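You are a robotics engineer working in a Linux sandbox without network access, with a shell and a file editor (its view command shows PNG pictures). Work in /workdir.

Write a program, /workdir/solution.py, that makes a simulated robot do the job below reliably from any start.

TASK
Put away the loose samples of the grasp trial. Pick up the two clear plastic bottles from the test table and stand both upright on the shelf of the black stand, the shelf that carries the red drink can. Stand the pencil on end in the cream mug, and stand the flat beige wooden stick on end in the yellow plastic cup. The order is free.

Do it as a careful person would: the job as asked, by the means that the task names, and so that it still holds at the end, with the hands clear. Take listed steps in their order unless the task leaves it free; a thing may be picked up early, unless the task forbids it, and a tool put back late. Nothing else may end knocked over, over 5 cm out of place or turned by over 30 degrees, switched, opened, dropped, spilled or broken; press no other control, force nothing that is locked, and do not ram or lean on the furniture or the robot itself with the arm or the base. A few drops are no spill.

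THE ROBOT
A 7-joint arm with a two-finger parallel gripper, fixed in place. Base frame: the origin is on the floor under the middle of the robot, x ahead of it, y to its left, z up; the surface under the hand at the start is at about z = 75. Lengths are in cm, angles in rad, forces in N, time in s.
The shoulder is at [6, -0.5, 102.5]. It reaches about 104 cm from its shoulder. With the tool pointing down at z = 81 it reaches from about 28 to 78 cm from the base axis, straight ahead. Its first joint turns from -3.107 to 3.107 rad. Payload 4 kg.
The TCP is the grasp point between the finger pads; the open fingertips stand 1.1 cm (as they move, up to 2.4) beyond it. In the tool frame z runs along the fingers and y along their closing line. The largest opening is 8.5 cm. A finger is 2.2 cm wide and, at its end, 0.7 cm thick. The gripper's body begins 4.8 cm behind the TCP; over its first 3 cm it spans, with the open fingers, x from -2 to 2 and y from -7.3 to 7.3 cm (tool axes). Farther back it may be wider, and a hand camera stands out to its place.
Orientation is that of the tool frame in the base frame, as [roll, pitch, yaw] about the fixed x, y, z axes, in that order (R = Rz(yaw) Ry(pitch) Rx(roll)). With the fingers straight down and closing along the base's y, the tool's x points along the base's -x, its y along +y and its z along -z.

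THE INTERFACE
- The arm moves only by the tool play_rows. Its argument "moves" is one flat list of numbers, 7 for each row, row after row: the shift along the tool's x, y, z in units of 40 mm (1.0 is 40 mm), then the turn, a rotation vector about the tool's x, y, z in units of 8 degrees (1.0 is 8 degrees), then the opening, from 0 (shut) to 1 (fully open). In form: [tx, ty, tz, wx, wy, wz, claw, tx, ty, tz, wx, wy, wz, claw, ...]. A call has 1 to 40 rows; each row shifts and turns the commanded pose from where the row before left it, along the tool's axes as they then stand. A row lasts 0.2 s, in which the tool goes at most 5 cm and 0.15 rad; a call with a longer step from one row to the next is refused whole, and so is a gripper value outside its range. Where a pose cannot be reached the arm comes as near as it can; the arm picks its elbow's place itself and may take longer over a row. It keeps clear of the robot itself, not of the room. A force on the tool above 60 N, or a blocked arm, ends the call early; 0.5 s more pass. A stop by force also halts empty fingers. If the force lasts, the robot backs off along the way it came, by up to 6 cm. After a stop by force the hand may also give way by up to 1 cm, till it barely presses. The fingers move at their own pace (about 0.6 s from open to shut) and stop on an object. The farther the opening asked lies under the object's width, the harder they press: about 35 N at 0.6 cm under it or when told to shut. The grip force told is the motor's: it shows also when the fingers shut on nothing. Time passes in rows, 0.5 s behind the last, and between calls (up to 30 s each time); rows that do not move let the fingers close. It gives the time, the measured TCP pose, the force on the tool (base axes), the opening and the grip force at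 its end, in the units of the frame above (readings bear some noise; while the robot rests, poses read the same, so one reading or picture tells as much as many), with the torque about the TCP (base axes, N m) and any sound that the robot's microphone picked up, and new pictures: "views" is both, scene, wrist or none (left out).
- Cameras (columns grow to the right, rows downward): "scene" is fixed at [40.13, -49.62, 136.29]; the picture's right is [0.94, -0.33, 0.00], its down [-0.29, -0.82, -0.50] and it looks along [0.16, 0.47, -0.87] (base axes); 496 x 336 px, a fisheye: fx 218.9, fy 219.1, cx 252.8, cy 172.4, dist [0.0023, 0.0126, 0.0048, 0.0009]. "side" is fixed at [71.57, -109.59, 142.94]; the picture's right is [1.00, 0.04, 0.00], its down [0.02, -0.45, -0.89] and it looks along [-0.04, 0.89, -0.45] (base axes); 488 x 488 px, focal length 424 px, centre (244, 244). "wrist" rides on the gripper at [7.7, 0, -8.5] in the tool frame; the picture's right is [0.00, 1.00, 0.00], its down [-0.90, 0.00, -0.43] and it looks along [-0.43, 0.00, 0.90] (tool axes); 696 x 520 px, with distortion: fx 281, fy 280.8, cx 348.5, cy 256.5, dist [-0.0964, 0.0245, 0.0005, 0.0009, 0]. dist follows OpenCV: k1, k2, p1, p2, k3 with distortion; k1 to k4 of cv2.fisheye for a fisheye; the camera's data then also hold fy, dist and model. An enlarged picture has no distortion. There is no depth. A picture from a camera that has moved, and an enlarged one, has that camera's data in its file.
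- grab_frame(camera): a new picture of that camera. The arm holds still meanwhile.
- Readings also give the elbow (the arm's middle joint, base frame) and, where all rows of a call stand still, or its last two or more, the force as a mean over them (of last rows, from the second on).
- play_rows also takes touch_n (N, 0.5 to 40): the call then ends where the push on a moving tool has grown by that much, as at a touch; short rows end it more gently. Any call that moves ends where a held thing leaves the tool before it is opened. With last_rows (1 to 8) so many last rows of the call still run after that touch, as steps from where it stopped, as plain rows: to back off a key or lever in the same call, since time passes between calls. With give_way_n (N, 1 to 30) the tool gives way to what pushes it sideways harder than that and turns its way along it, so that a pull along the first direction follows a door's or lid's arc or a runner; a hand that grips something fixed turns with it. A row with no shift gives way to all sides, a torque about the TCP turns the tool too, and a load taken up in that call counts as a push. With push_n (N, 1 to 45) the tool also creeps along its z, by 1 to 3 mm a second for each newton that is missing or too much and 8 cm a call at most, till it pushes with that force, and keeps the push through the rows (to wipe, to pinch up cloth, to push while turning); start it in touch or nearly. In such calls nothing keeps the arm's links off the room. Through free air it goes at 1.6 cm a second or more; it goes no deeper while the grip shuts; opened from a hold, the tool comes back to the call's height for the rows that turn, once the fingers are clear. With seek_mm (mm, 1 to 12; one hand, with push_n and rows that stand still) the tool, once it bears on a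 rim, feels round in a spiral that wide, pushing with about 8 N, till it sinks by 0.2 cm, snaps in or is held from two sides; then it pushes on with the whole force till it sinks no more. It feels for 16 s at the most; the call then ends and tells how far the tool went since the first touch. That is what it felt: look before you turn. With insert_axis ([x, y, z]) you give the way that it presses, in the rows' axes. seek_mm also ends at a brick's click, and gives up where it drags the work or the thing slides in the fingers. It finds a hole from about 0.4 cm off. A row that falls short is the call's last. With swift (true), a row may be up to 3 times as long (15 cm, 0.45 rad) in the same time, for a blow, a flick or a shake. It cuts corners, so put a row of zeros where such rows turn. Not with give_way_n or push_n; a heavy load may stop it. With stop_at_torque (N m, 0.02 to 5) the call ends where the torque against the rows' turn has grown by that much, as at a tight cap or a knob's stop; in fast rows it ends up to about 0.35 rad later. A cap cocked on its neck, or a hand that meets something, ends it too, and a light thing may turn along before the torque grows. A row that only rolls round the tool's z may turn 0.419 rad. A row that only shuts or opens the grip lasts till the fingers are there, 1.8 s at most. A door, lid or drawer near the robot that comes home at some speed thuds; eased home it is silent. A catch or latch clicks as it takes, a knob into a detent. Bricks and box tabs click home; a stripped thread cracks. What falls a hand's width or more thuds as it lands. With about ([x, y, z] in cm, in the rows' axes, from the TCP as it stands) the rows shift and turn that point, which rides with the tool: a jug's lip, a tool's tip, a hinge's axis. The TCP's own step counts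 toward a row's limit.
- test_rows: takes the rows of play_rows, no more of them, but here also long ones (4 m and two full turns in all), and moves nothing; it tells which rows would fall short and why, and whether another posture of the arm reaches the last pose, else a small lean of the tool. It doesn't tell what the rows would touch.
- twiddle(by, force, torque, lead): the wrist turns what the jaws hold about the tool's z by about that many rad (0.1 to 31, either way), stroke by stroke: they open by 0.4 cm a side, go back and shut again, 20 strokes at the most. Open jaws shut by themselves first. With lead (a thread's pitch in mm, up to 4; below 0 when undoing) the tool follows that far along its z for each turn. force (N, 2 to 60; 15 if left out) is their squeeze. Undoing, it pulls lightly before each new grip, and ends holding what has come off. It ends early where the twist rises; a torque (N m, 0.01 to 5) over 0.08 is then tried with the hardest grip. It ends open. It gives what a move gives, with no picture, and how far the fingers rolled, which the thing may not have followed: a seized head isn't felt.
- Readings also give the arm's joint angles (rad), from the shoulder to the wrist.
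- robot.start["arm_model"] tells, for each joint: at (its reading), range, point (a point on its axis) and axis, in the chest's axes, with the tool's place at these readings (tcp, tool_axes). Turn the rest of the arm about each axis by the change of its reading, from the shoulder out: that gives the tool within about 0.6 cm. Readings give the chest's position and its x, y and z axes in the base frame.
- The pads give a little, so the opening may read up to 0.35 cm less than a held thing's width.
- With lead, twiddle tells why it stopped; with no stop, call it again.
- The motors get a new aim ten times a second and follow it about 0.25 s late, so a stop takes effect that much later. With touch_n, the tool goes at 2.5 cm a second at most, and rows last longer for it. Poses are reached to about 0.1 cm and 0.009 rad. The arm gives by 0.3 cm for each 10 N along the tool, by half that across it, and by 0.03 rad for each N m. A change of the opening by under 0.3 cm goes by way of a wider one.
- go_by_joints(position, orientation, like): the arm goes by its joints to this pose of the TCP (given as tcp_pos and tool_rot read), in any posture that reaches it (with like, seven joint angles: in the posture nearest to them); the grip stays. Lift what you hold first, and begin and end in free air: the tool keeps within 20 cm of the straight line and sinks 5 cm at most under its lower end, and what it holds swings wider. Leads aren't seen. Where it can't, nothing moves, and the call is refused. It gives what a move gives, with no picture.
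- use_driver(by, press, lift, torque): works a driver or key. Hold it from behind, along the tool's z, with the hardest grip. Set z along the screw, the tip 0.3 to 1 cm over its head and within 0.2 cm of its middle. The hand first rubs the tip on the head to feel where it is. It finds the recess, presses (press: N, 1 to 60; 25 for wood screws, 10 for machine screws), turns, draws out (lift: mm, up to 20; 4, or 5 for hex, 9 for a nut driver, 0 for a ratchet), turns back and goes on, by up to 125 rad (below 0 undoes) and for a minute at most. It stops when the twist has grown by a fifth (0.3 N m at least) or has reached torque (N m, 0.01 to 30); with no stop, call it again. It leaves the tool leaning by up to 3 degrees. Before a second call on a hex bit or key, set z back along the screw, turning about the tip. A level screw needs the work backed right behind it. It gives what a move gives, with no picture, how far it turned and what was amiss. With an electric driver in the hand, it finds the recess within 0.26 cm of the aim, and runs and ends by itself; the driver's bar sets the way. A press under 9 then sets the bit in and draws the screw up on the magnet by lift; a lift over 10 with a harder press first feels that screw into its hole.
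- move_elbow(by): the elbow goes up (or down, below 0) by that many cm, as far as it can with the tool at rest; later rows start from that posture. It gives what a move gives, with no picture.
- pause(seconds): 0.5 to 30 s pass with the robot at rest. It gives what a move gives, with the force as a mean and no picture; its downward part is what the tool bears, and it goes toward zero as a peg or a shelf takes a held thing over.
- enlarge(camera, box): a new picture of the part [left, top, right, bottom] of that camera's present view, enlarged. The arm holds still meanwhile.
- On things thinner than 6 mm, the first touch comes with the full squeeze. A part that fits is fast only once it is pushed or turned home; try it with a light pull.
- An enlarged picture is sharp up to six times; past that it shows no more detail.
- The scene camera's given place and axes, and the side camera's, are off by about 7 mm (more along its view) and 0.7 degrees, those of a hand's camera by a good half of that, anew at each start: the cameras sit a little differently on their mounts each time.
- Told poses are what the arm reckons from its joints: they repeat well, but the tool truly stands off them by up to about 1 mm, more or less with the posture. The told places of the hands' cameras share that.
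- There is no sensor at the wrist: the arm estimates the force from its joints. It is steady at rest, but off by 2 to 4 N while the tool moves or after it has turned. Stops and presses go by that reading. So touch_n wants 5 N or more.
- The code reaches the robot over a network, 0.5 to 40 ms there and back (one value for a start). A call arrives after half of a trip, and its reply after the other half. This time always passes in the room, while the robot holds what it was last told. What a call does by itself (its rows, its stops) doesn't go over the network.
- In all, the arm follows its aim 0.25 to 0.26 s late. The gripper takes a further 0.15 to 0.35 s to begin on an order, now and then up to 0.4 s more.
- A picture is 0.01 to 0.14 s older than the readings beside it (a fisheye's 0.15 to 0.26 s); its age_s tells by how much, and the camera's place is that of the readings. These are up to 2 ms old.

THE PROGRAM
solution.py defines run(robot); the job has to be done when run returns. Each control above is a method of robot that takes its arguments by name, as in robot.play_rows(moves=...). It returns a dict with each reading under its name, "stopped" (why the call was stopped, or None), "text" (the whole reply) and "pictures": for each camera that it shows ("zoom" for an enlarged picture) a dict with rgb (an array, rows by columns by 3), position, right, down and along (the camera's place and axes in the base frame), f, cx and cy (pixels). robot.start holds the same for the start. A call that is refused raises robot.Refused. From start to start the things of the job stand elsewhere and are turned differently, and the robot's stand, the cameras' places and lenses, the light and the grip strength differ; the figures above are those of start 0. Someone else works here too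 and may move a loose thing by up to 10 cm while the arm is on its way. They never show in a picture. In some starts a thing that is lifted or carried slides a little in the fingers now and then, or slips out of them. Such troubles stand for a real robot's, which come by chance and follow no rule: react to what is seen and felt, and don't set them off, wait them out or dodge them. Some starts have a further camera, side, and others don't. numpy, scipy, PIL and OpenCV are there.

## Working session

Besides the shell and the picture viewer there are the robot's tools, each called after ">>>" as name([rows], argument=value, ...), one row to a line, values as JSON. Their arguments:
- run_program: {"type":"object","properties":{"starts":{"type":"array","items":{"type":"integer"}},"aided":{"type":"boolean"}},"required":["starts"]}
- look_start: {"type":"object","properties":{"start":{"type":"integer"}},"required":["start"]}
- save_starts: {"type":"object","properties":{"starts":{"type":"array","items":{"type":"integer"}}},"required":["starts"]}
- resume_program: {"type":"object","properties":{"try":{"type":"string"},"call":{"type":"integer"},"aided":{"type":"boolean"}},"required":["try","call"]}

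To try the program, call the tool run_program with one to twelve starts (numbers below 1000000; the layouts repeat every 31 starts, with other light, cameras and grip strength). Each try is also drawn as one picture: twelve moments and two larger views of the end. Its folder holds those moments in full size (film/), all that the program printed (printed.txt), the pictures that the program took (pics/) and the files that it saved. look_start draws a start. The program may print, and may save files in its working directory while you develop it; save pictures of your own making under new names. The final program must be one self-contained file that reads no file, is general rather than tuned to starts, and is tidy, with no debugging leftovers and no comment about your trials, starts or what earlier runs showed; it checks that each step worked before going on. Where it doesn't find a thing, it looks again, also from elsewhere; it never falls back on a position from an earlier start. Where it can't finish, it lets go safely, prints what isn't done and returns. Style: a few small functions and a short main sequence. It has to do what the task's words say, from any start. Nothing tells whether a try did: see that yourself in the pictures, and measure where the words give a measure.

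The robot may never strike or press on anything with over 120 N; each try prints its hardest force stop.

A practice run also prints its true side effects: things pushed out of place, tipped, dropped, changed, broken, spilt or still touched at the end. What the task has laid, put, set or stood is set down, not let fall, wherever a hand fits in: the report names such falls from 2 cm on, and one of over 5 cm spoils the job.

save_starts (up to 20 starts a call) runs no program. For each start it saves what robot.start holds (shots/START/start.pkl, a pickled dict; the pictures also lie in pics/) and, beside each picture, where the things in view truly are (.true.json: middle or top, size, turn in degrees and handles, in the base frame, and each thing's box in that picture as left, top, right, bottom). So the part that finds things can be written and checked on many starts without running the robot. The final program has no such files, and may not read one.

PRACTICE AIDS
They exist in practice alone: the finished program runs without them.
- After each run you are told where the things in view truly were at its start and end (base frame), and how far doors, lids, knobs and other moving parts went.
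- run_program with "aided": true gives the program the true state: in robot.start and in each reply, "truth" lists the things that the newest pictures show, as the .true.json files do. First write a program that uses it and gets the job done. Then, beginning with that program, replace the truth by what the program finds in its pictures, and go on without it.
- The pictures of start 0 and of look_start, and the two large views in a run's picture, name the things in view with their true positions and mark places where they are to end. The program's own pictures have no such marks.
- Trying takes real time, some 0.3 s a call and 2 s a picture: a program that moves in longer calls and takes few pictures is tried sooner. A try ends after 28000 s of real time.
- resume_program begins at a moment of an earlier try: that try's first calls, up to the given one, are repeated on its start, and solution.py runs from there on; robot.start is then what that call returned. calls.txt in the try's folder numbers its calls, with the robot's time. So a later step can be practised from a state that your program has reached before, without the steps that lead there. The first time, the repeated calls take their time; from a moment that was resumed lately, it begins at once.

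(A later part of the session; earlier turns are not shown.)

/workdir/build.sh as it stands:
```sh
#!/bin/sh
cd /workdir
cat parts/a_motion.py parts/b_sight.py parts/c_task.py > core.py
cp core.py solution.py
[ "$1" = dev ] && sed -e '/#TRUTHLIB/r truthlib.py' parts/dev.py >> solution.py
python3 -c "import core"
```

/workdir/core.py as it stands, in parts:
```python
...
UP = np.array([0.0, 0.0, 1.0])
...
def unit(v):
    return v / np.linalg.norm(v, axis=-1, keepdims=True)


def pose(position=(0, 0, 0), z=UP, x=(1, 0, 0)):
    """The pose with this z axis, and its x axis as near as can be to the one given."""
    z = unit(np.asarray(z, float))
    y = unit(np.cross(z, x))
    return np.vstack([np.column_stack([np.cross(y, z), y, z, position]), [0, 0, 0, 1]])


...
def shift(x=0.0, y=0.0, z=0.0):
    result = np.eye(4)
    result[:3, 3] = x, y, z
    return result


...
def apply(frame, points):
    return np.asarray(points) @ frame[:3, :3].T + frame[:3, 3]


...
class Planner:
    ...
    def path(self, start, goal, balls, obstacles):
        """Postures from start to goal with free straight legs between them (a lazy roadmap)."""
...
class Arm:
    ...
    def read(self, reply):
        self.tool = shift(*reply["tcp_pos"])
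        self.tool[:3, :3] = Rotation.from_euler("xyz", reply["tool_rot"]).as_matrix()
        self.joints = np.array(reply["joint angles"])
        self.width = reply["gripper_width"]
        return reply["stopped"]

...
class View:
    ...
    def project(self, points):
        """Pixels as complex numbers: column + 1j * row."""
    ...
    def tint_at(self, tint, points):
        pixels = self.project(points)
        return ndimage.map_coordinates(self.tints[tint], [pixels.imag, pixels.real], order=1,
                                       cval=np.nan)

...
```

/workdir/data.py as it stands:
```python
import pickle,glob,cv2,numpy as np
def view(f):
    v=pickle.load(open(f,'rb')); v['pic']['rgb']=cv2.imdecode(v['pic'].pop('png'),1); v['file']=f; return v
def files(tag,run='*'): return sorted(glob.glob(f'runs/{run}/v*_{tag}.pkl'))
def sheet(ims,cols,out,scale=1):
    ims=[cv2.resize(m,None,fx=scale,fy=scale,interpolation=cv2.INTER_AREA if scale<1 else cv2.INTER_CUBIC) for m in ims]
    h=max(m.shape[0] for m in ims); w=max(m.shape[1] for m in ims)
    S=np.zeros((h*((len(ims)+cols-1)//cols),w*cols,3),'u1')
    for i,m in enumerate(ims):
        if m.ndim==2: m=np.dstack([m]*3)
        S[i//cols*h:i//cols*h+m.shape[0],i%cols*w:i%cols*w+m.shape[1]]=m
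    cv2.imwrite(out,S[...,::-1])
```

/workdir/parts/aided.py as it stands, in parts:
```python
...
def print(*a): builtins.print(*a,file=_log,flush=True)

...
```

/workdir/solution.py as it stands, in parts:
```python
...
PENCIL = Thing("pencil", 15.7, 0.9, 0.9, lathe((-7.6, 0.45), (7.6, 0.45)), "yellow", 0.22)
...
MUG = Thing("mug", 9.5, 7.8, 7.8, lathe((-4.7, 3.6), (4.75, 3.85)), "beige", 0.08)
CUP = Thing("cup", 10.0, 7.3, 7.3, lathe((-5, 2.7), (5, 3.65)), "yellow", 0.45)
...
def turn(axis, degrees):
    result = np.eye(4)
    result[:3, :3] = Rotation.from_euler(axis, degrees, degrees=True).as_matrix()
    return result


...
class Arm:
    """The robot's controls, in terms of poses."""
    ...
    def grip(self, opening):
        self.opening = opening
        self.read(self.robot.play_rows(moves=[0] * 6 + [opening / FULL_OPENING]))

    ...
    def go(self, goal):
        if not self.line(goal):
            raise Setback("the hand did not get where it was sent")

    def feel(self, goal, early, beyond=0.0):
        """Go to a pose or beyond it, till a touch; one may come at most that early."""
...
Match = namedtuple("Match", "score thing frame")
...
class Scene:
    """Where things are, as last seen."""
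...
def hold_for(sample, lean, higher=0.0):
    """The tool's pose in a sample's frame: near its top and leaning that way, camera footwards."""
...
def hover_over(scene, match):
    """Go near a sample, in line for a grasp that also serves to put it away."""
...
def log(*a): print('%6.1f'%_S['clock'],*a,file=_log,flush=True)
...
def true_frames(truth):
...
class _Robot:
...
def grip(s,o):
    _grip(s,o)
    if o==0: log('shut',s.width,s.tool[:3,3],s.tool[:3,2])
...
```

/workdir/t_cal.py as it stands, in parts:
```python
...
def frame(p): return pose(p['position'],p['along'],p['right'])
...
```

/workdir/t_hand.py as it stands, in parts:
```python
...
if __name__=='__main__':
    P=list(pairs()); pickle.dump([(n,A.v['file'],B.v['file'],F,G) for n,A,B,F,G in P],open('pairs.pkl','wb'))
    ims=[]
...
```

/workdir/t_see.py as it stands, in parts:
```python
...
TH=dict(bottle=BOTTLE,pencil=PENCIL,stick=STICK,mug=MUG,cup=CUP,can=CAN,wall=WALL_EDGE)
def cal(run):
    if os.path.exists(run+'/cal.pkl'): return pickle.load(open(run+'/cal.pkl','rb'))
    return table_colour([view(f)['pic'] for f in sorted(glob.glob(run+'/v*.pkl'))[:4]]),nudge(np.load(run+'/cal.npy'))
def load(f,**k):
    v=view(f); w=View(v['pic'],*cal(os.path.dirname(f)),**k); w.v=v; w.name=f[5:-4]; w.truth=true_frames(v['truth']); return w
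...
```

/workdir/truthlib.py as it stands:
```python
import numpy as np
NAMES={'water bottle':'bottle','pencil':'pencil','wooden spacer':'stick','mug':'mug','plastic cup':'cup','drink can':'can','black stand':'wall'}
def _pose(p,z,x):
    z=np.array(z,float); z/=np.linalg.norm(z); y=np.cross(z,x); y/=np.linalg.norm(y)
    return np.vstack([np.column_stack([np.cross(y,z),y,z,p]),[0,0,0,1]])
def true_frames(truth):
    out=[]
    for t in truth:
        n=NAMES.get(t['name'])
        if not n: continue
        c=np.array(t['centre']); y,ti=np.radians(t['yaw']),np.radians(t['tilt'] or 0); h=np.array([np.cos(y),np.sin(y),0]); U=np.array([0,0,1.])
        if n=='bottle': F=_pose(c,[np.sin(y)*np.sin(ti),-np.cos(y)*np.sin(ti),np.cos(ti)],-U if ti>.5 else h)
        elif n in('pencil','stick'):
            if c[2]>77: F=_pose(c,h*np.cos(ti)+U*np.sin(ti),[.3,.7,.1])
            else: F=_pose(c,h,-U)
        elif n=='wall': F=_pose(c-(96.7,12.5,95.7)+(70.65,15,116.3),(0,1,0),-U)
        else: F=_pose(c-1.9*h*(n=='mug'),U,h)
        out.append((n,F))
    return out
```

View /workdir/pics/a.png

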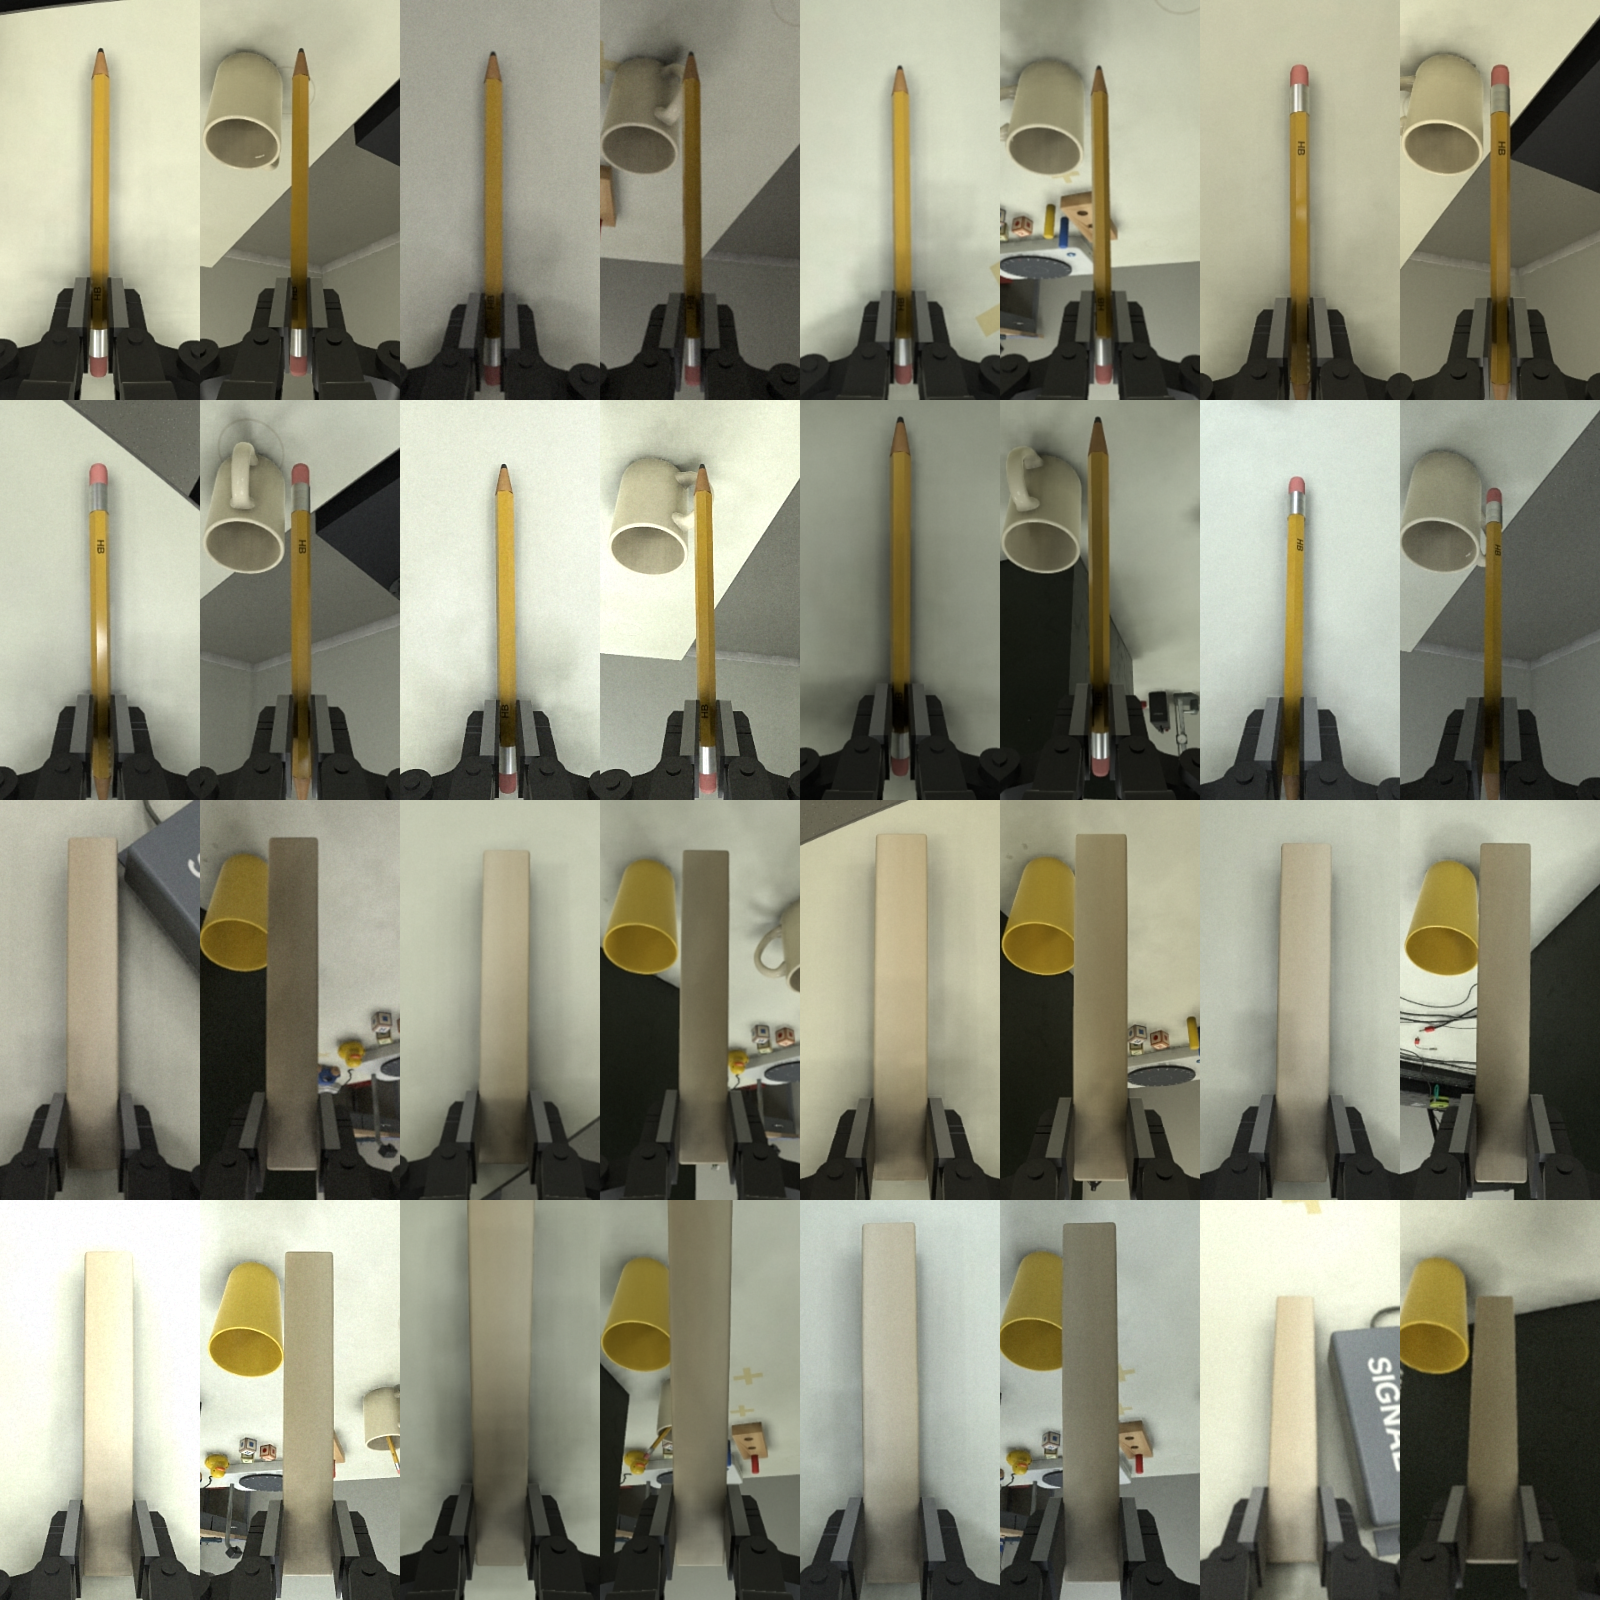

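```bash
cd /workdir && cat > t3.py <<'E'
from t_see import *
def by_sides(view, frame, thing, span, radius, grip):
    """The pose of a held sample, from the two straight sides of its outline."""
    across = np.linspace(-0.2, 2.2, 145) * radius
    eye, normals, scores = apply(np.linalg.inv(frame), view.eye), [], []
    for side in (-1, 1):
        grid = np.stack(np.broadcast_arrays(0, side * across, np.linspace(*span, 40)[:, None]), -1)
        px = view.project(apply(frame, grid))
        rgb = cv2.remap(cv2.GaussianBlur(np.float32(view.rgb/view.white),(0,0),0.7,sigmaY=1.5), np.float32(px.real), np.float32(px.imag), cv2.INTER_CUBIC)
        tint = np.nan_to_num(view.tint_at(thing.tint, apply(frame, grid)))
        step = np.tanh(ndimage.convolve1d(tint, np.repeat([-1,0,1],[12,1,12])/12, axis=1)/thing.step*1.5)
        sharp = np.linalg.norm(np.gradient(rgb, axis=1), axis=2)/abs(np.gradient(px,axis=1))
        ev = W*step + np.sqrt(sharp*G)
        ends = np.array(list(itertools.product(np.arange(30, 125, .5), repeat=2)))
        cols = np.linspace(ends[:,0], ends[:,1], 40)
        sc = ndimage.map_coordinates(ev, np.broadcast_arrays(np.arange(40)[:,None], cols), order=3).mean(0)
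        ys = np.interp(ends[sc.argmax()], range(145), across)*side
        n = unit(np.cross(*(np.transpose([(0,0), ys, span]) - eye)))
        normals.append(n*np.sign(n[1])*side); scores.append(sc.max())
    axis = unit(np.cross(*normals)); axis *= np.sign(axis[2])
    p = np.linalg.solve([*normals, UP], [*(np.array(normals) @ eye - radius), grip])
    return frame @ pose(p, axis) @ shift(z=-grip), scores
W,G=float(sys.argv[1]),float(sys.argv[2])
R={}
for n,a,b,F,Gt in pickle.load(open('pairs.pkl','rb')):
    A,B=load(a),load(b); B.white=A.white=cal(os.path.dirname(a))[0]
    T0,T1=A.v['tool'],B.v['tool']; th=TH[n]
    # nominal frame: true frame at shutting, centred in the hand
    loc=np.linalg.inv(T0)@F; z=loc[:3,2]*(1,0,1); z*=-np.sign(z[0]); N=pose(loc[:3,3]*(1,0,1),z,(0,0,1))
    span,r,g={'bottle':((-.5,4),3.15,9.5),'pencil':((-5,2.3),.45,3.8),'stick':((-6,3.3),1.18,4.85)}[n]
    t=time.time(); M,sc=by_sides(B,T1@N,th,span,r,g); t=time.time()-t
    d=np.linalg.inv(T1@N)@M; e=apply(np.linalg.inv(T1@N),Gt[:3,3])
    R.setdefault(n,[]).append('%s %s sc %s ang %5.1f %4.1f grip %s mid %s true mid %s'%(n,B.name[4:17],np.array(sc),np.degrees(d[0,2]),np.degrees(d[1,2]),apply(d,UP*g)[:2],d[:2,3],e))
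for n in R: print('\n'.join(R[n]))
print(t)
E
python3 t3.py .5 5
```

```text
bottle start0/v012_c sc [1.47 1.12] ang   1.1 -0.7 grip [-0.17 -0.07] mid [-0.35  0.04] true mid [0.07 0.06 0.04]
bottle start0/v021_c sc [1.16 0.99] ang  -1.1 -0.7 grip [-0.46 -0.14] mid [-0.28 -0.03] true mid [ 0.03 -0.01 -0.01]
bottle start28/v012_ sc [1.38 1.  ] ang   2.1 -0.4 grip [-0.27 -0.12] mid [-0.61 -0.05] true mid [ 0.05 -0.06 -0.06]
bottle start28/v021_ sc [1.14 1.02] ang  -1.0 -1.7 grip [-0.69 -0.05] mid [-0.52  0.23] true mid [-0.04  0.21 -0.08]
bottle start11/v012_ sc [1.46 1.09] ang   0.5  0.2 grip [ 0.02 -0.05] mid [-0.07 -0.08] true mid [0.06 0.02 0.05]
bottle start11/v020_ sc [1.24 1.1 ] ang  -0.5 -0.8 grip [-0.11 -0.14] mid [-0.02  0.  ] true mid [0.12 0.11 0.12]
bottle start12/v012_ sc [1.37 1.03] ang   1.4  0.1 grip [-0.17 -0.01] mid [-0.41 -0.02] true mid [ 0.06 -0.12  0.02]
bottle start12/v020_ sc [0.98 0.89] ang -17.8 -1.0 grip [ 0.69 -0.01] mid [3.64 0.16] true mid [3.84 0.12 0.56]
bottle start12/v028_ sc [1.12 1.01] ang   1.6  0.1 grip [-0.04 -0.07] mid [-0.3  -0.08] true mid [-0.   -0.14 -0.02]
bottle start13/v012_ sc [1.36 1.46] ang  -0.0 -0.3 grip [-0.26  0.15] mid [-0.26  0.21] true mid [ 0.03  0.05 -0.08]
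bottle start13/v020_ sc [1.16 1.06] ang  -0.5 -0.2 grip [-0.06  0.16] mid [0.02 0.19] true mid [0.04 0.06 0.03]
bottle start14/v012_ sc [1.44 1.06] ang   2.0  0.3 grip [ 0.05 -0.02] mid [-0.27 -0.07] true mid [ 0.   -0.   -0.09]
bottle start14/v020_ sc [1.17 1.03] ang  -1.5 -0.2 grip [-0.42  0.01] mid [-0.18  0.04] true mid [ 0.07 -0.01  0.08]
bottle start15/v012_ sc [1.36 1.05] ang   1.5  0.2 grip [0.29 0.16] mid [0.03 0.14] true mid [-0.   -0.17  0.18]
bottle start15/v020_ sc [1.04 1.16] ang   0.5 -0.5 grip [0.19 0.22] mid [0.11 0.3 ] true mid [ 0.05 -0.    0.06]
bottle start17/v012_ sc [1.45 1.03] ang   2.1  0.4 grip [ 0.2  -0.07] mid [-0.14 -0.13] true mid [0.04 0.01 0.12]
bottle start17/v020_ sc [1.5  1.15] ang   0.0 -0.7 grip [-0.14 -0.21] mid [-0.14 -0.1 ] true mid [ 0.04  0.02 -0.03]
bottle start18/v012_ sc [1.52 1.06] ang   1.1 -0.7 grip [-0.13  0.03] mid [-0.31  0.14] true mid [ 0.02  0.08 -0.12]
bottle start18/v020_ sc [1.23 1.05] ang  -0.5 -1.2 grip [-0.32  0.11] mid [-0.23  0.31] true mid [-0.03  0.27 -0.08]
bottle start19/v012_ sc [1.23 0.97] ang -17.1  1.1 grip [1.37 0.01] mid [ 4.21 -0.16] true mid [ 4.14 -0.11  0.71]
bottle start19/v024_ sc [0.93 0.93] ang  -1.4 -0.6 grip [-0.25  0.  ] mid [-0.02  0.1 ] true mid [-0.06  0.15  0.09]
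bottle start28/v012_ sc [1.29 0.95] ang   2.6  0.4 grip [0.15 0.02] mid [-0.28 -0.05] true mid [ 0.04 -0.11 -0.12]
bottle start28/v020_ sc [1.08 1.04] ang  -0.5 -0.8 grip [-0.31  0.05] mid [-0.22  0.19] true mid [-0.02  0.02 -0.05]
bottle start6/v012_c sc [1.4  1.13] ang  -3.1 -0.4 grip [ 1.34 -0.1 ] mid [ 1.86 -0.02] true mid [2.13 0.12 0.29]
bottle start6/v020_c sc [0.87 0.87] ang -17.1 -0.6 grip [ 1.3  -0.18] mid [ 4.14 -0.09] true mid [4.26 0.01 0.81]
bottle start6/v028_c sc [1.21 0.84] ang   0.0  0.3 grip [-0.04 -0.08] mid [-0.04 -0.14] true mid [ 0.06 -0.03  0.12]
bottle start8/v012_c sc [1.31 1.01] ang   2.0 -0.1 grip [ 0.08 -0.1 ] mid [-0.25 -0.09] true mid [ 0.04 -0.07 -0.12]
bottle start8/v020_c sc [1.26 1.04] ang  -1.6 -1.1 grip [-0.39 -0.13] mid [-0.12  0.06] true mid [ 0.07  0.14 -0.02]
bottle start9/v012_c sc [1.35 1.  ] ang   2.4 -0.2 grip [0.11 0.04] mid [-0.3   0.08] true mid [ 0.01  0.02 -0.08]
bottle start9/v020_c sc [1.15 1.02] ang  -1.1 -0.7 grip [-0.34  0.04] mid [-0.16  0.15] true mid [ 0.04  0.05 -0.02]
pencil start0/v030_c sc [1.25 1.54] ang -17.7 -0.7 grip [-0.36 -0.09] mid [ 0.81 -0.04] true mid [ 0.07 -0.04 -0.06]
pencil start28/v036_ sc [1.51 1.86] ang   2.8 -0.1 grip [1.14 0.03] mid [0.96 0.04] true mid [-0.03  0.04 -0.07]
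pencil start11/v028_ sc [1.54 1.4 ] ang   2.0  0.4 grip [ 1.67 -0.01] mid [ 1.55 -0.04] true mid [ 0.09 -0.   -0.05]
pencil start12/v036_ sc [1.58 1.88] ang   1.5  0.5 grip [1.72 0.03] mid [ 1.63 -0.  ] true mid [ 0.01 -0.14  0.05]
pencil start13/v028_ sc [1.3 1.9] ang -13.1  0.8 grip [1.7  0.06] mid [2.57 0.  ] true mid [ 0.13 -0.07  0.09]
pencil start14/v028_ sc [1.35 1.23] ang   1.7 -0.0 grip [0.16 0.18] mid [0.05 0.18] true mid [-0.01 -0.03  0.01]
pencil start15/v028_ sc [1.23 1.17] ang   0.4  0.4 grip [0.74 0.17] mid [0.71 0.14] true mid [ 0.   -0.12 -0.03]
pencil start17/v028_ sc [1.58 1.66] ang   8.1  1.2 grip [ 0.98 -0.14] mid [ 0.44 -0.22] true mid [ 0.08 -0.13 -0.03]
pencil start18/v028_ sc [1.31 1.53] ang  -0.4  0.1 grip [-0.11 -0.12] mid [-0.08 -0.13] true mid [ 0.04 -0.06  0.06]
pencil start19/v122_ sc [1.29 1.24] ang  11.3 -0.2 grip [ 3.67 -0.22] mid [ 2.92 -0.21] true mid [ 0.3   0.02 -0.06]
pencil start28/v034_ sc [1.74 1.7 ] ang   0.9 -0.1 grip [0.48 0.12] mid [0.42 0.13] true mid [ 0.01  0.05 -0.03]
pencil start6/v036_c sc [1.97 1.63] ang  -0.9 -0.5 grip [ 1.69 -0.01] mid [1.74 0.02] true mid [ 0.06  0.05 -0.07]
pencil start8/v028_c sc [1.86 1.89] ang   1.8 -0.0 grip [ 0.64 -0.06] mid [ 0.52 -0.06] true mid [0.02 0.08 0.03]
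pencil start9/v028_c sc [1.41 1.59] ang -12.2 -0.3 grip [ 0.97 -0.01] mid [1.78 0.01] true mid [0.21 0.08 0.05]
stick start0/v060_c sc [1.42 1.83] ang  -0.0 -0.1 grip [ 0.16 -0.08] mid [ 0.16 -0.07] true mid [-0.04 -0.   -0.02]
stick start11/v045_ sc [1.59 1.76] ang  -1.3  0.0 grip [ 0.07 -0.08] mid [ 0.18 -0.08] true mid [ 0.04  0.12 -0.05]
stick start12/v046_ sc [1.39 1.85] ang  -1.3  0.2 grip [-0.02  0.  ] mid [ 0.09 -0.01] true mid [-0.02 -0.02 -0.  ]
stick start13/v038_ sc [1.61 1.81] ang  -1.0 -0.3 grip [0.25 0.14] mid [0.34 0.17] true mid [0.   0.05 0.05]
stick start14/v038_ sc [1.57 1.68] ang   1.3 -0.2 grip [0.14 0.01] mid [0.04 0.03] true mid [-0.06  0.05 -0.1 ]
stick start15/v044_ sc [1.54 1.62] ang  -1.0 -0.3 grip [0.13 0.04] mid [0.22 0.07] true mid [ 0.15  0.07 -0.05]
stick start17/v044_ sc [1.51 1.59] ang   0.3  0.1 grip [ 0.29 -0.12] mid [ 0.26 -0.13] true mid [0.03 0.01 0.03]
stick start18/v045_ sc [1.03 1.67] ang  -2.1 -0.1 grip [0.15 0.1 ] mid [0.33 0.11] true mid [0.24 0.09 0.  ]
stick start19/v143_ sc [1.33 1.73] ang  -0.3  0.4 grip [ 0.21 -0.14] mid [ 0.24 -0.17] true mid [-0.02 -0.01 -0.01]
stick start28/v050_ sc [1.48 1.54] ang   1.3 -0.3 grip [-0.28 -0.03] mid [-0.39 -0.  ] true mid [-0.03 -0.01  0.01]
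stick start6/v046_c sc [1.22 1.69] ang  -6.6 -0.1 grip [ 0.09 -0.13] mid [ 0.65 -0.12] true mid [ 0.62 -0.09 -0.04]
stick start8/v038_c sc [1.51 1.6 ] ang  -1.7 -0.1 grip [-0.1  -0.16] mid [ 0.04 -0.15] true mid [-0.01  0.05 -0.06]
stick start9/v045_c sc [1.14 1.61] ang  -1.0 -0.3 grip [0.14 0.07] mid [0.22 0.1 ] true mid [-0.    0.07  0.03]
0.18972253799438477
```

```bash
cd /workdir && grep -v -E "stands_in|SURVEY" runs/013_start19/log.txt | awk '$1>700' | cut -c1-170; for s in 11 18 9; do echo == $s;  grep -v -E "stands_in|SURVEY" runs/013_start$s/log.txt | awk '$1>285 && $1<330' | cut -c1-170; done
```

```text
 723.0 fit pick_up v84 pencil 0.91 d [ 0.    0.13 -0.11] 0.1 err [ 0.29 -0.27 -0.05] ang 0.2
 730.2 INHAND pencil [ 3.46 -0.05  5.2 ] 1
 730.2 shut 0.88 [33.59  4.48 77.72] [-0.23  0.53 -0.81]
 730.2 fit pick_up v85 pencil 0.97 d [ 0.   -0.12  0.48] 1.3 err [ 0.11  0.12 -0.05] ang 0.1
 733.1 STOP play_rows stopped in row 7: the held thing left the tool; th None [35.65, -0.29, 87.42]
 733.1 MOVED pencil [32.4  7.4 75.5] 115.0 0 [75.0, 75.9] tcp [35.65 -0.29 87.42]
 733.1 SETBACK it slipped out of the fingers
 778.0 fit pick_up v91 pencil 0.91 d [ 0.    0.13 -0.02] 0.1 err [ 0.19 -0.09 -0.05] ang 0.4
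 785.0 INHAND pencil [ 2.83 -0.04  5.77] 4
 785.0 shut 0.88 [35.06  1.99 77.58] [-0.29  0.64 -0.71]
 785.0 fit pick_up v92 pencil 0.95 d [ 0.   -0.13  0.52] 1.3 err [-0.01  0.34 -0.05] ang 1.0
 790.8 STOP go_by_joints the held thing left the tool; the commanded pose i thud [36.9, 0.17, 90.32]
 790.8 MOVED pencil [36.   2.9 75.5] 100.0 18 [74.9, 76.0] tcp [36.9   0.17 90.32]
 790.8 SETBACK the arm stopped on its way: the held thing left the tool; the commanded pose is now the measured one
 831.2 fit pick_up v98 pencil 0.92 d [ 0.    0.12 -0.13] 0.2 err [ 0.22 -0.32 -0.05] ang 0.1
 838.2 INHAND pencil [3.52 0.03 5.08] 24
 838.2 shut 0.88 [37.19 -2.79 77.7 ] [-0.1   0.56 -0.82]
 838.2 fit pick_up v99 pencil 0.97 d [ 0.   -0.18  0.43] 0.2 err [ 0.13  0.13 -0.05] ang 0.1
 841.5 STOP play_rows stopped in row 7: the held thing left the tool; th None [38.18, -9.0, 88.73]
 841.5 MOVED pencil [36.7  0.1 75.5] 100.0 18 [74.9, 76.0] tcp [38.18 -9.   88.73]
 841.5 SETBACK it slipped out of the fingers
 921.5 fit pick_up v109 pencil 0.91 d [ 0.   -0.07 -0.01] 0.1 err [ 0.17 -0.24 -0.05] ang 0.1
 928.5 INHAND pencil [ 3.28 -0.01  4.03] 19
 928.5 shut 0.81 [36.09  4.7  77.78] [ 0.07 -0.41 -0.91]
 928.5 fit pick_up v110 pencil 0.90 d [ 0.   -0.19  0.  ] 0.0 err [ 0.16 -0.21 -0.05] ang 0.1
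 931.4 STOP play_rows stopped in row 7: the held thing left the tool; th None [35.41, 8.36, 87.92]
 931.4 MOVED pencil [36.4  2.2 75.5] 100.0 18 [74.9, 76.0] tcp [35.41  8.36 87.92]
 931.4 SETBACK it slipped out of the fingers
1010.2 fit pick_up v120 pencil 0.91 d [ 0.   -0.09  0.16] 0.1 err [ 0.15 -0.04 -0.05] ang 0.2
1017.5 INHAND pencil [3.15 0.08 4.92] 22
1017.5 shut 0.81 [35.53  7.52 77.75] [ 0.1  -0.56 -0.82]
1017.5 fit pick_up v121 pencil 0.90 d [ 0.   -0.02 -0.37] 1.2 err [ 0.23 -0.4  -0.05] ang 0.0
1023.7 SLID pencil [-0.18 -0.05  0.26] tilt 38 tool z [-0.25 -0.08 -0.96] tcp [33.16 16.93 95.79]
1026.4 fit carry v122 mug 0.89 d [ 0.11 -0.07  0.  ] 0.0 err [ 0.09 -0.    0.05] ang 0.0
1036.6 STOP play_rows stopped in row 14: the force on the tool changed b None [35.61, 31.44, 89.04]
1036.6 fit set_down v123 mug 0.89 d [ 0.13 -0.04  0.  ] 0.0 err [-0.02  0.06  0.05] ang 0.0
1039.9 MOVED pencil [33.  35.9 83.3] 123.0 75 [75.6, 91.0] tcp [34.13 34.17 89.43]
1107.8 fit pick_up v134 stick 0.95 d [0.   0.08 0.16] 0.1 err [0.15 0.07 0.  ] ang 0.0
1114.8 INHAND stick [4.45 0.03 4.14] 0
1114.8 shut 2.2 [ 40.74 -14.12  77.79] [-0.08 -0.41 -0.91]
1114.8 fit pick_up v135 stick 0.96 d [ 0.   -0.03  0.1 ] 0.2 err [0.1  0.16 0.  ] ang 0.2
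1116.0 SETBACK it slipped out of the fingers
1157.4 fit pick_up v141 stick 0.95 d [ 0.    0.16 -0.13] 0.1 err [ 0.14 -0.02  0.  ] ang 0.1
1164.6 INHAND stick [ 4.43 -0.07  4.11] 0
1164.6 shut 2.2 [ 38.9  -25.48  77.77] [ 0.07  0.41 -0.91]
1164.6 fit pick_up v142 stick 0.96 d [ 0.   -0.12 -0.06] 0.9 err [ 0.15 -0.1   0.  ] ang 0.0
1178.3 fit carry v143 cup 0.67 d [-0.24 -0.13  0.  ] 0.0 err [0.49 0.01 0.  ] ang 0.0
1188.8 STOP play_rows stopped in row 15: the force on the tool changed b None [56.68, 3.75, 88.49]
1188.8 fit set_down v144 cup 0.97 d [0.31 0.15 0.  ] 0.0 err [0.14 0.   0.  ] ang 0.0
1245.5 cpu 354
== 11
 300.6 fit pick_up v36 stick 0.95 d [ 0.   -0.11  0.33] 0.1 err [-0.01 -0.05  0.  ] ang 0.1
 307.9 INHAND stick [4.38 0.01 4.14] 0
 307.9 shut 2.2 [ 31.62 -13.71  77.79] [-0.41  0.11 -0.91]
 307.9 fit pick_up v37 stick 0.96 d [-0.    0.01  0.17] 0.1 err [-0.18 -0.01  0.  ] ang 0.1
 313.8 STOP go_by_joints the held thing left the tool; the commanded pose i thud [36.03, -11.09, 91.62]
 313.8 MOVED stick [ 30.6 -11.   75.9] 160.0 0 [75.0, 76.8] tcp [ 36.03 -11.09  91.62]
 313.8 SETBACK the arm stopped on its way: the held thing left the tool; the commanded pose is now the measured one
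== 18
 307.7 fit pick_up v36 stick 0.95 d [ 0.    0.2  -0.09] 0.2 err [-0.11 -0.09  0.  ] ang 0.3
 315.0 INHAND stick [4.46 0.01 4.09] 0
 315.0 shut 2.19 [ 35.08 -25.25  77.72] [-0.27  0.32 -0.91]
 315.0 fit pick_up v37 stick 0.96 d [0.   0.09 0.15] 0.3 err [-0.17  0.07  0.  ] ang 0.4
 316.0 SLID stick [-1.6   0.36  2.61] tilt 0 tool z [-0.27  0.33 -0.91] tcp [ 35.08 -25.22  80.76]
 317.2 STOP play_rows stopped in row 3: the held thing left the tool; th None [35.77, -26.1, 82.83]
 317.2 SETBACK it slipped out of the fingers
== 9
 301.0 fit pick_up v36 stick 0.95 d [ 0.   -0.02  0.07] 0.3 err [-0.08  0.01  0.  ] ang 0.2
 305.2 MOVED stick [ 35.7 -25.6  75.9] -65.0 0 [75.0, 76.8] tcp [ 37.41 -28.05  78.66]
 307.8 INHAND stick [-3.71 -0.01  0.33] 1
 307.8 shut 2.2 [ 37.53 -28.34  77.76] [ 0.18 -0.38 -0.91]
 307.8 fit pick_up v37 stick 0.22 d [ 0.    0.05 -0.16] 1.1 err [ 3.75 -8.35  0.  ] ang 0.9
 307.8 SETBACK it has moved
```

```bash
cd /workdir && cat > parts/x_grasp.py <<'E'

def run(robot):
    arm=Arm(_Robot(robot)); R=arm.robot
    sc=Scene.__new__(Scene); sc.arm=arm; sc.landmarks,sc.loose,sc.shelved,sc.filled,sc.tried={},[],[],[],[]
    T=dict(true_frames(robot.start['truth'])); sc.stand=shift(*T['wall'][:3,3]-(.65,15,41.3))
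    for n,t in(('mug',MUG),('cup',CUP)): sc.landmarks[n]=Match(1,t,T[n])
    global ways_to_grasp
    arm.grip(2.6)
    for k,(lean,touch) in enumerate([(35,0),(3,1),(25,0),(10,1),(25,1),(45,0)]*3):
        m=Match(1,PENCIL,dict(_S['truth'])['pencil']); m.frame[2,3]=75.45; sc.tried=[]
        ways_to_grasp=lambda m:([(hold_for(PENCIL,lean),0)],[(turn('x',e),0) for e in(0,180)])
        out='lean %d touch %d'%(lean,touch); hs=[]
        try:
            arm.grip(2.6); spin,hold=hover_over(sc,m); g=m.frame@spin@hold
            arm.go(g@shift(z=-3)); arm.feel(g,.5,.6*touch); out+=' dz %.2f F %.0f'%(arm.tool[2,3]-g[2,3],_S['last']['contact_force'][2])
            arm.grip(0); g=arm.tool; out+=' w %.2f F %.0f %.0f'%(arm.width,_S['last']['contact_force'][2],_S['last']['gripper_force'])
            h=lambda:apply(np.linalg.inv(arm.tool),dict(_S['truth'])['pencil'][:3,3]); h0=h()
            for p in [shift(z=3)@g,shift(z=2)@g@shift(z=-11),shift(z=22)@g,shift(z=12)@g,shift(z=3)@g]:
                arm.go(p); hs.append((h()-h0)[2])
            arm.go(shift(z=.2)@g); arm.grip(2.6); arm.go(g@shift(z=-11))
        except Setback as e: out+=' '+str(e)
        print(out,np.array(hs))
E
./build.sh dev; cat parts/x_grasp.py >> solution.py
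```

```text
(no output)
```

>>> run_program(starts=[19,12,14], aided=true)

```text
start 19: the program ran to its end; ended at 351 s after 222 calls; force stops 0; side effects: none; picture: runs/014_start19/film.png
truly, at the start (base frame, cm): water bottle middle [74.4, -39.9, 78.1], turned -121.0 degrees; black stand shelf top [101.7, 9.8, 100.6], turned -90.0 degrees; water bottle middle [88.1, -24.7, 78.1], turned -21.0 degrees; pencil middle [31.1, 9.7, 75.5], turned 114.0 degrees; mug middle [32.5, 33.8, 79.7], turned 168.0 degrees; black stand middle [101.7, 7.5, 95.7], turned -90.0 degrees; wooden spacer middle [39.6, -19.8, 75.9], turned 80.0 degrees; plastic cup middle [56.6, 5.5, 80.0], turned -135.0 degrees
truly, at the end (base frame, cm): water bottle middle [74.4, -39.9, 78.1], turned -121.0 degrees; black stand shelf top [101.7, 9.8, 100.6], turned -90.0 degrees; water bottle middle [88.1, -24.7, 78.1], turned -21.0 degrees; pencil middle [29.5, 4.2, 75.5], turned 115.0 degrees; mug middle [32.5, 33.8, 79.7], turned 168.0 degrees; black stand middle [101.7, 7.5, 95.7], turned -90.0 degrees; wooden spacer middle [39.6, -19.8, 75.9], turned 80.0 degrees; plastic cup middle [56.6, 5.5, 80.0], turned -135.0 degrees; switch lead middle [74.0, -15.4, 75.4]
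lean 35 touch 0 dz -0.04 F -1 w 0.88 F -1 32 [0.03 0.22 0.18 0.32 0.34]
lean 3 touch 1 dz -0.14 F -3 w 0.81 F 0 33 [-0.04  0.    0.05 -0.03 -0.04]
lean 25 touch 0 dz 0.01 F -3 w 0.00 F -2 27 [ 2.69 12.88 19.92 10.81  2.76]
lean 10 touch 1 dz -0.15 F -1 w 0.85 F 2 32 [0.08 0.07 0.01 0.08 0.04]
lean 25 touch 1 dz -0.16 F -0 w 0.81 F 1 33 [0.03 3.03 2.94 2.99 1.33]
lean 45 touch 0 dz -0.00 F -3 w 0.81 F -3 33 [-0.01  0.04  0.04  0.03  0.  ]
lean 35 touch 0 dz -0.04 F -0 w 0.81 F -2 33 [ 0.02 -0.02  0.    0.07  0.02]
lean 3 touch 1 no clear posture of the arm reaches there []
lean 25 touch 0 dz -0.02 F -1 w 0.81 F -0 32 [-0.01  0.03  0.07  0.05  0.05]
lean 10 touch 1 dz -0.16 F -0 w 0.81 F 0 33 [0.06 0.07 0.04 0.01 0.09]
lean 25 touch 1 dz -0.15 F 1 w 0.81 F 1 33 [1.27 1.24 1.46 1.49 1.25]
lean 45 touch 0 dz 0.04 F 3 w 0.81 F 2 32 [ 0.03 -0.04  0.05  0.02 -0.02]
lean 35 touch 0 dz -0.00 F 0 w 0.81 F 0 33 [0.05 0.14 0.25 0.28 0.33]
lean 3 touch 1 no clear posture of the arm reaches there []
lean 25 touch 0 dz 0.00 F -2 w 0.75 F -2 33 [0.02 0.01 0.02 0.05 0.07]
lean 10 touch 1 dz -0.15 F 2 w 0.81 F 3 33 [0.08 0.06 0.07 0.07 0.09]
lean 25 touch 1 dz -0.17 F 0 w 0.88 F 3 33 [ 0.04  0.08  0.07 -0.    0.05]
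lean 45 touch 0 dz 0.05 F -0 w 0.88 F -0 32 it slipped out of the fingers []

start 12: the program ran to its end; ended at 380 s after 239 calls; force stops 0; side effects: none; picture: runs/014_start12/film.png
truly, at the start (base frame, cm): water bottle middle [69.4, -39.9, 78.1], turned -121.0 degrees; black stand shelf top [96.7, 9.8, 100.6], turned -90.0 degrees; water bottle middle [83.1, -24.7, 78.1], turned -21.0 degrees; pencil middle [30.4, -7.4, 75.5], turned 104.0 degrees; mug middle [41.2, 25.2, 79.7], turned -119.0 degrees; black stand middle [96.7, 7.5, 95.7], turned -90.0 degrees; wooden spacer middle [40.8, -29.6, 75.9], turned -128.0 degrees; plastic cup middle [62.6, 5.5, 80.0], turned -159.0 degrees
truly, at the end (base frame, cm): water bottle middle [69.4, -39.9, 78.1], turned -121.0 degrees; black stand shelf top [96.7, 9.8, 100.6], turned -90.0 degrees; water bottle middle [83.1, -24.7, 78.1], turned -21.0 degrees; pencil middle [32.5, -15.6, 75.5], turned 101.0 degrees; mug middle [41.2, 25.2, 79.7], turned -119.0 degrees; black stand middle [96.7, 7.5, 95.7], turned -90.0 degrees; wooden spacer middle [40.8, -29.6, 75.9], turned -128.0 degrees; plastic cup middle [62.6, 5.5, 80.0], turned -159.0 degrees; bottle cap middle [61.0, -34.8, 78.1], turned -121.0 degrees; test plug middle [64.0, -33.8, 75.5], turned -128.0 degrees; earth lead middle [66.0, -27.6, 75.3]; test plug middle [63.7, -41.3, 75.5], turned 100.0 degrees; gripper cable middle [68.8, -21.5, 75.8]; jumper lead middle [65.7, -46.4, 75.2]; switch lead middle [69.0, -15.4, 75.4]; jumper lead connector middle [69.4, -46.2, 75.3], turned 40.0 degrees
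lean 35 touch 0 dz 0.02 F -0 w 0.89 F 0 44 [ 0.03  0.03  0.04  0.04 -0.05]
lean 3 touch 1 dz -0.16 F 0 w 0.89 F 2 44 [0.04 0.02 0.02 0.04 0.  ]
lean 25 touch 0 dz -0.05 F -0 w 0.79 F 0 44 [0.07 0.01 0.02 0.   0.01]
lean 10 touch 1 dz -0.14 F 0 w 0.79 F 1 43 [-0.02  0.16  0.19  0.21  0.25]
lean 25 touch 1 dz -0.15 F 2 w 0.79 F 3 43 [0.05 0.11 0.11 0.17 0.15]
lean 45 touch 0 dz -0.08 F 1 w 0.89 F 2 44 it slipped out of the fingers [0.06]
lean 35 touch 0 dz 0.06 F -1 w 0.89 F -0 43 it slipped out of the fingers [1.98]
lean 3 touch 1 dz -0.15 F 2 w 0.89 F 0 43 [ 0.03 -0.    0.04 -0.04  0.03]
lean 25 touch 0 dz 0.02 F 0 w 0.89 F 0 44 [0.01 0.06 0.   0.   0.06]
lean 10 touch 1 dz -0.16 F 0 w 0.79 F 0 44 [0.05 0.01 0.03 0.07 0.04]
lean 25 touch 1 dz -0.15 F 1 w 0.89 F 2 44 [0.05 0.04 0.04 0.06 0.05]
lean 45 touch 0 dz -0.02 F -1 w 0.89 F -1 44 [-0.07  0.01 -0.04 -0.09 -0.  ]
lean 35 touch 0 dz 0.01 F 0 w 0.89 F -0 44 [0.08 0.03 0.02 0.05 0.06]
lean 3 touch 1 dz -0.16 F 1 w 0.79 F 3 44 [ 0.04  0.    0.06 -0.01 -0.02]
lean 25 touch 0 dz -0.06 F -1 w 0.79 F -1 44 [-0.02  0.01  0.03  0.04 -0.02]
lean 10 touch 1 dz -0.14 F 2 w 0.79 F 2 44 it slipped out of the fingers [-0.    3.39]
lean 25 touch 1 dz -0.16 F 2 w 0.89 F 2 44 [ 0.08 -0.02  0.    0.02  0.05]
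lean 45 touch 0 dz 0.06 F -0 w 0.89 F 0 44 [-0.07  0.02 -0.02  0.01 -0.04]

start 14: the program ran to its end; ended at 405 s after 228 calls; force stops 0; side effects: none; picture: runs/014_start14/film.png
truly, at the start (base frame, cm): water bottle middle [69.4, -34.9, 78.1], turned -121.0 degrees; black stand shelf top [96.7, 14.8, 100.6], turned -90.0 degrees; water bottle middle [83.1, -19.7, 78.1], turned -21.0 degrees; pencil middle [48.7, 15.2, 75.5], turned 53.0 degrees; mug middle [31.0, 13.3, 79.7], turned 6.0 degrees; black stand middle [96.7, 12.5, 95.7], turned -90.0 degrees; wooden spacer middle [29.6, -31.6, 75.9], turned 156.0 degrees; plastic cup middle [62.3, 10.3, 80.0], turned 12.0 degrees
truly, at the end (base frame, cm): water bottle middle [69.4, -34.9, 78.1], turned -121.0 degrees; black stand shelf top [96.7, 14.8, 100.6], turned -90.0 degrees; water bottle middle [83.1, -19.7, 78.1], turned -21.0 degrees; pencil middle [48.7, 15.1, 75.5], turned 52.0 degrees; mug middle [31.0, 13.3, 79.7], turned 6.0 degrees; black stand middle [96.7, 12.5, 95.7], turned -90.0 degrees; wooden spacer middle [29.6, -31.6, 75.9], turned 156.0 degrees; plastic cup middle [62.3, 10.3, 80.0], turned 12.0 degrees; wooden peg middle [56.7, 51.2, 78.5], turned -90.0 degrees; letter block middle [69.0, 50.0, 76.7], turned -55.0 degrees; wooden peg middle [56.0, 57.2, 78.5], turned -90.0 degrees; letter block middle [65.5, 55.5, 76.7], turned -78.0 degrees; peg board middle [49.5, 57.0, 76.4], turned -88.0 degrees; switch lead middle [69.0, -10.4, 75.4]; drink can middle [88.0, 13.1, 106.7], turned -162.0 degrees; letter block middle [72.0, 56.5, 76.7], turned -110.0 degrees
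lean 35 touch 0 dz 0.08 F -0 w 0.88 F 1 21 [0.02 0.03 0.02 0.04 0.04]
lean 3 touch 1 dz -0.13 F 1 w 0.88 F 2 21 [0.02 0.05 0.04 0.01 0.03]
lean 25 touch 0 dz 0.05 F -0 w 0.88 F 0 21 [0.06 0.03 0.09 0.   0.09]
lean 10 touch 1 dz -0.13 F 0 w 0.80 F 1 21 [-0.01  0.03  0.04  0.02  0.  ]
lean 25 touch 1 dz -0.11 F 1 w 0.88 F 1 21 [ 0.02 -0.02  0.01  0.03 -0.02]
lean 45 touch 0 no clear posture of the arm reaches there []
lean 35 touch 0 dz 0.05 F 0 w 0.88 F -1 21 [0.01 0.08 0.1  0.04 0.08]
lean 3 touch 1 dz -0.13 F -0 w 0.88 F 0 21 [ 0.06 -0.01 -0.    0.05  0.04]
lean 25 touch 0 dz 0.02 F 1 w 0.88 F 1 20 [0.1  0.07 0.05 0.06 0.11]
lean 10 touch 1 dz -0.13 F 2 w 0.80 F 3 21 [0.09 0.05 0.05 0.06 0.04]
lean 25 touch 1 dz -0.12 F 1 w 0.80 F 1 21 [0.01 0.06 0.01 0.01 0.04]
lean 45 touch 0 no clear posture of the arm reaches there []
lean 35 touch 0 dz -0.04 F 2 w 0.80 F 1 21 [ 0.06  0.05 -0.    0.05  0.09]
lean 3 touch 1 dz -0.13 F 1 w 0.80 F 1 21 [-0.   -0.02  0.01  0.02  0.02]
lean 25 touch 0 dz 0.06 F 2 w 0.88 F 2 21 [ 0.   -0.01 -0.01  0.01 -0.01]
lean 10 touch 1 dz -0.11 F -1 w 0.80 F -0 21 [-0.   -0.05  0.03 -0.02  0.02]
lean 25 touch 1 dz -0.13 F -1 w 0.80 F 1 21 [0.09 0.03 0.05 0.08 0.07]
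lean 45 touch 0 no clear posture of the arm reaches there []
```

```bash
cd /workdir && python3 - <<'E'
s=open('t3.py').read()
s=s.replace("/thing.step*1.5)","/thing.step*K)").replace("W,G=float(sys.argv[1]),float(sys.argv[2])","W,G,K=map(float,sys.argv[1:4])")
s=s.replace("    A,B=load(a)","    if n!='pencil': continue\n    A,B=load(a)")
s=s.replace("    t=time.time(); M","    r=[float(l.split()[2]) for l in open(os.path.dirname(a)+'/log.txt') if ' shut ' in l[:13] and float(l.split()[0])<B.v['clock']][-1]/2\n    t=time.time(); M")
s=s.replace("R.setdefault(n,[]).append(","R.setdefault(n,[]).append('%5.1f/%4.1f'%(np.degrees(d[0,2]),apply(d,UP*g)[0])); (").replace("print('\\n'.join","print(' '.join").replace("print(t)","")
open('t4.py','w').write(s)
E
for a in ".5 5 1.5" "1 5 .4" "2 5 .25" "1 5 .15" "3 0 .1"; do python3 t4.py $a; done
```

```text
-25.7/-1.7   3.0/ 0.1   1.9/ 1.2   1.0/ 1.5 -13.4/ 1.5   1.6/-0.1  -0.0/ 0.6   7.5/ 0.6  -0.8/-0.3  10.7/ 2.0   0.4/ 0.1   1.2/ 1.4   2.3/ 0.5 -12.4/ 0.6
-26.3/-1.8   2.3/ 0.8   9.4/ 2.4   0.5/ 2.4 -13.5/ 1.6   1.6/-0.1   0.9/ 0.6   8.0/ 0.7  -0.4/-0.2  10.7/ 2.0   0.9/ 0.9   1.3/ 2.0   1.8/ 0.5 -12.5/ 0.8
-26.3/-1.8 -17.0/ 0.8   2.5/ 2.0  -0.0/ 2.4 -13.6/ 1.7   1.6/-0.1   0.9/ 0.6   8.5/ 0.8  -6.1/-0.5  -3.0/ 0.6   1.4/ 1.0  -0.0/ 2.0   1.9/ 1.3 -13.0/ 0.8
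 -9.6/-1.1   2.6/ 0.1   1.4/ 1.2   1.0/ 1.5 -11.2/-0.1   1.6/-0.1  -0.0/ 0.6   7.5/ 0.7  -0.4/-0.2  10.7/ 2.0   0.9/ 0.9   0.9/ 2.0   1.8/ 0.5 -12.1/ 0.8
-27.0/-1.8 -15.0/ 1.9  -6.4/ 1.7  -3.8/ 3.3  -2.3/ 4.1   4.2/ 0.7   2.2/ 0.9  -0.9/ 0.9  -8.5/-0.6  -2.7/ 1.2  -2.4/ 1.7  -2.8/ 2.4  -2.4/ 1.4 -16.1/ 1.6
```

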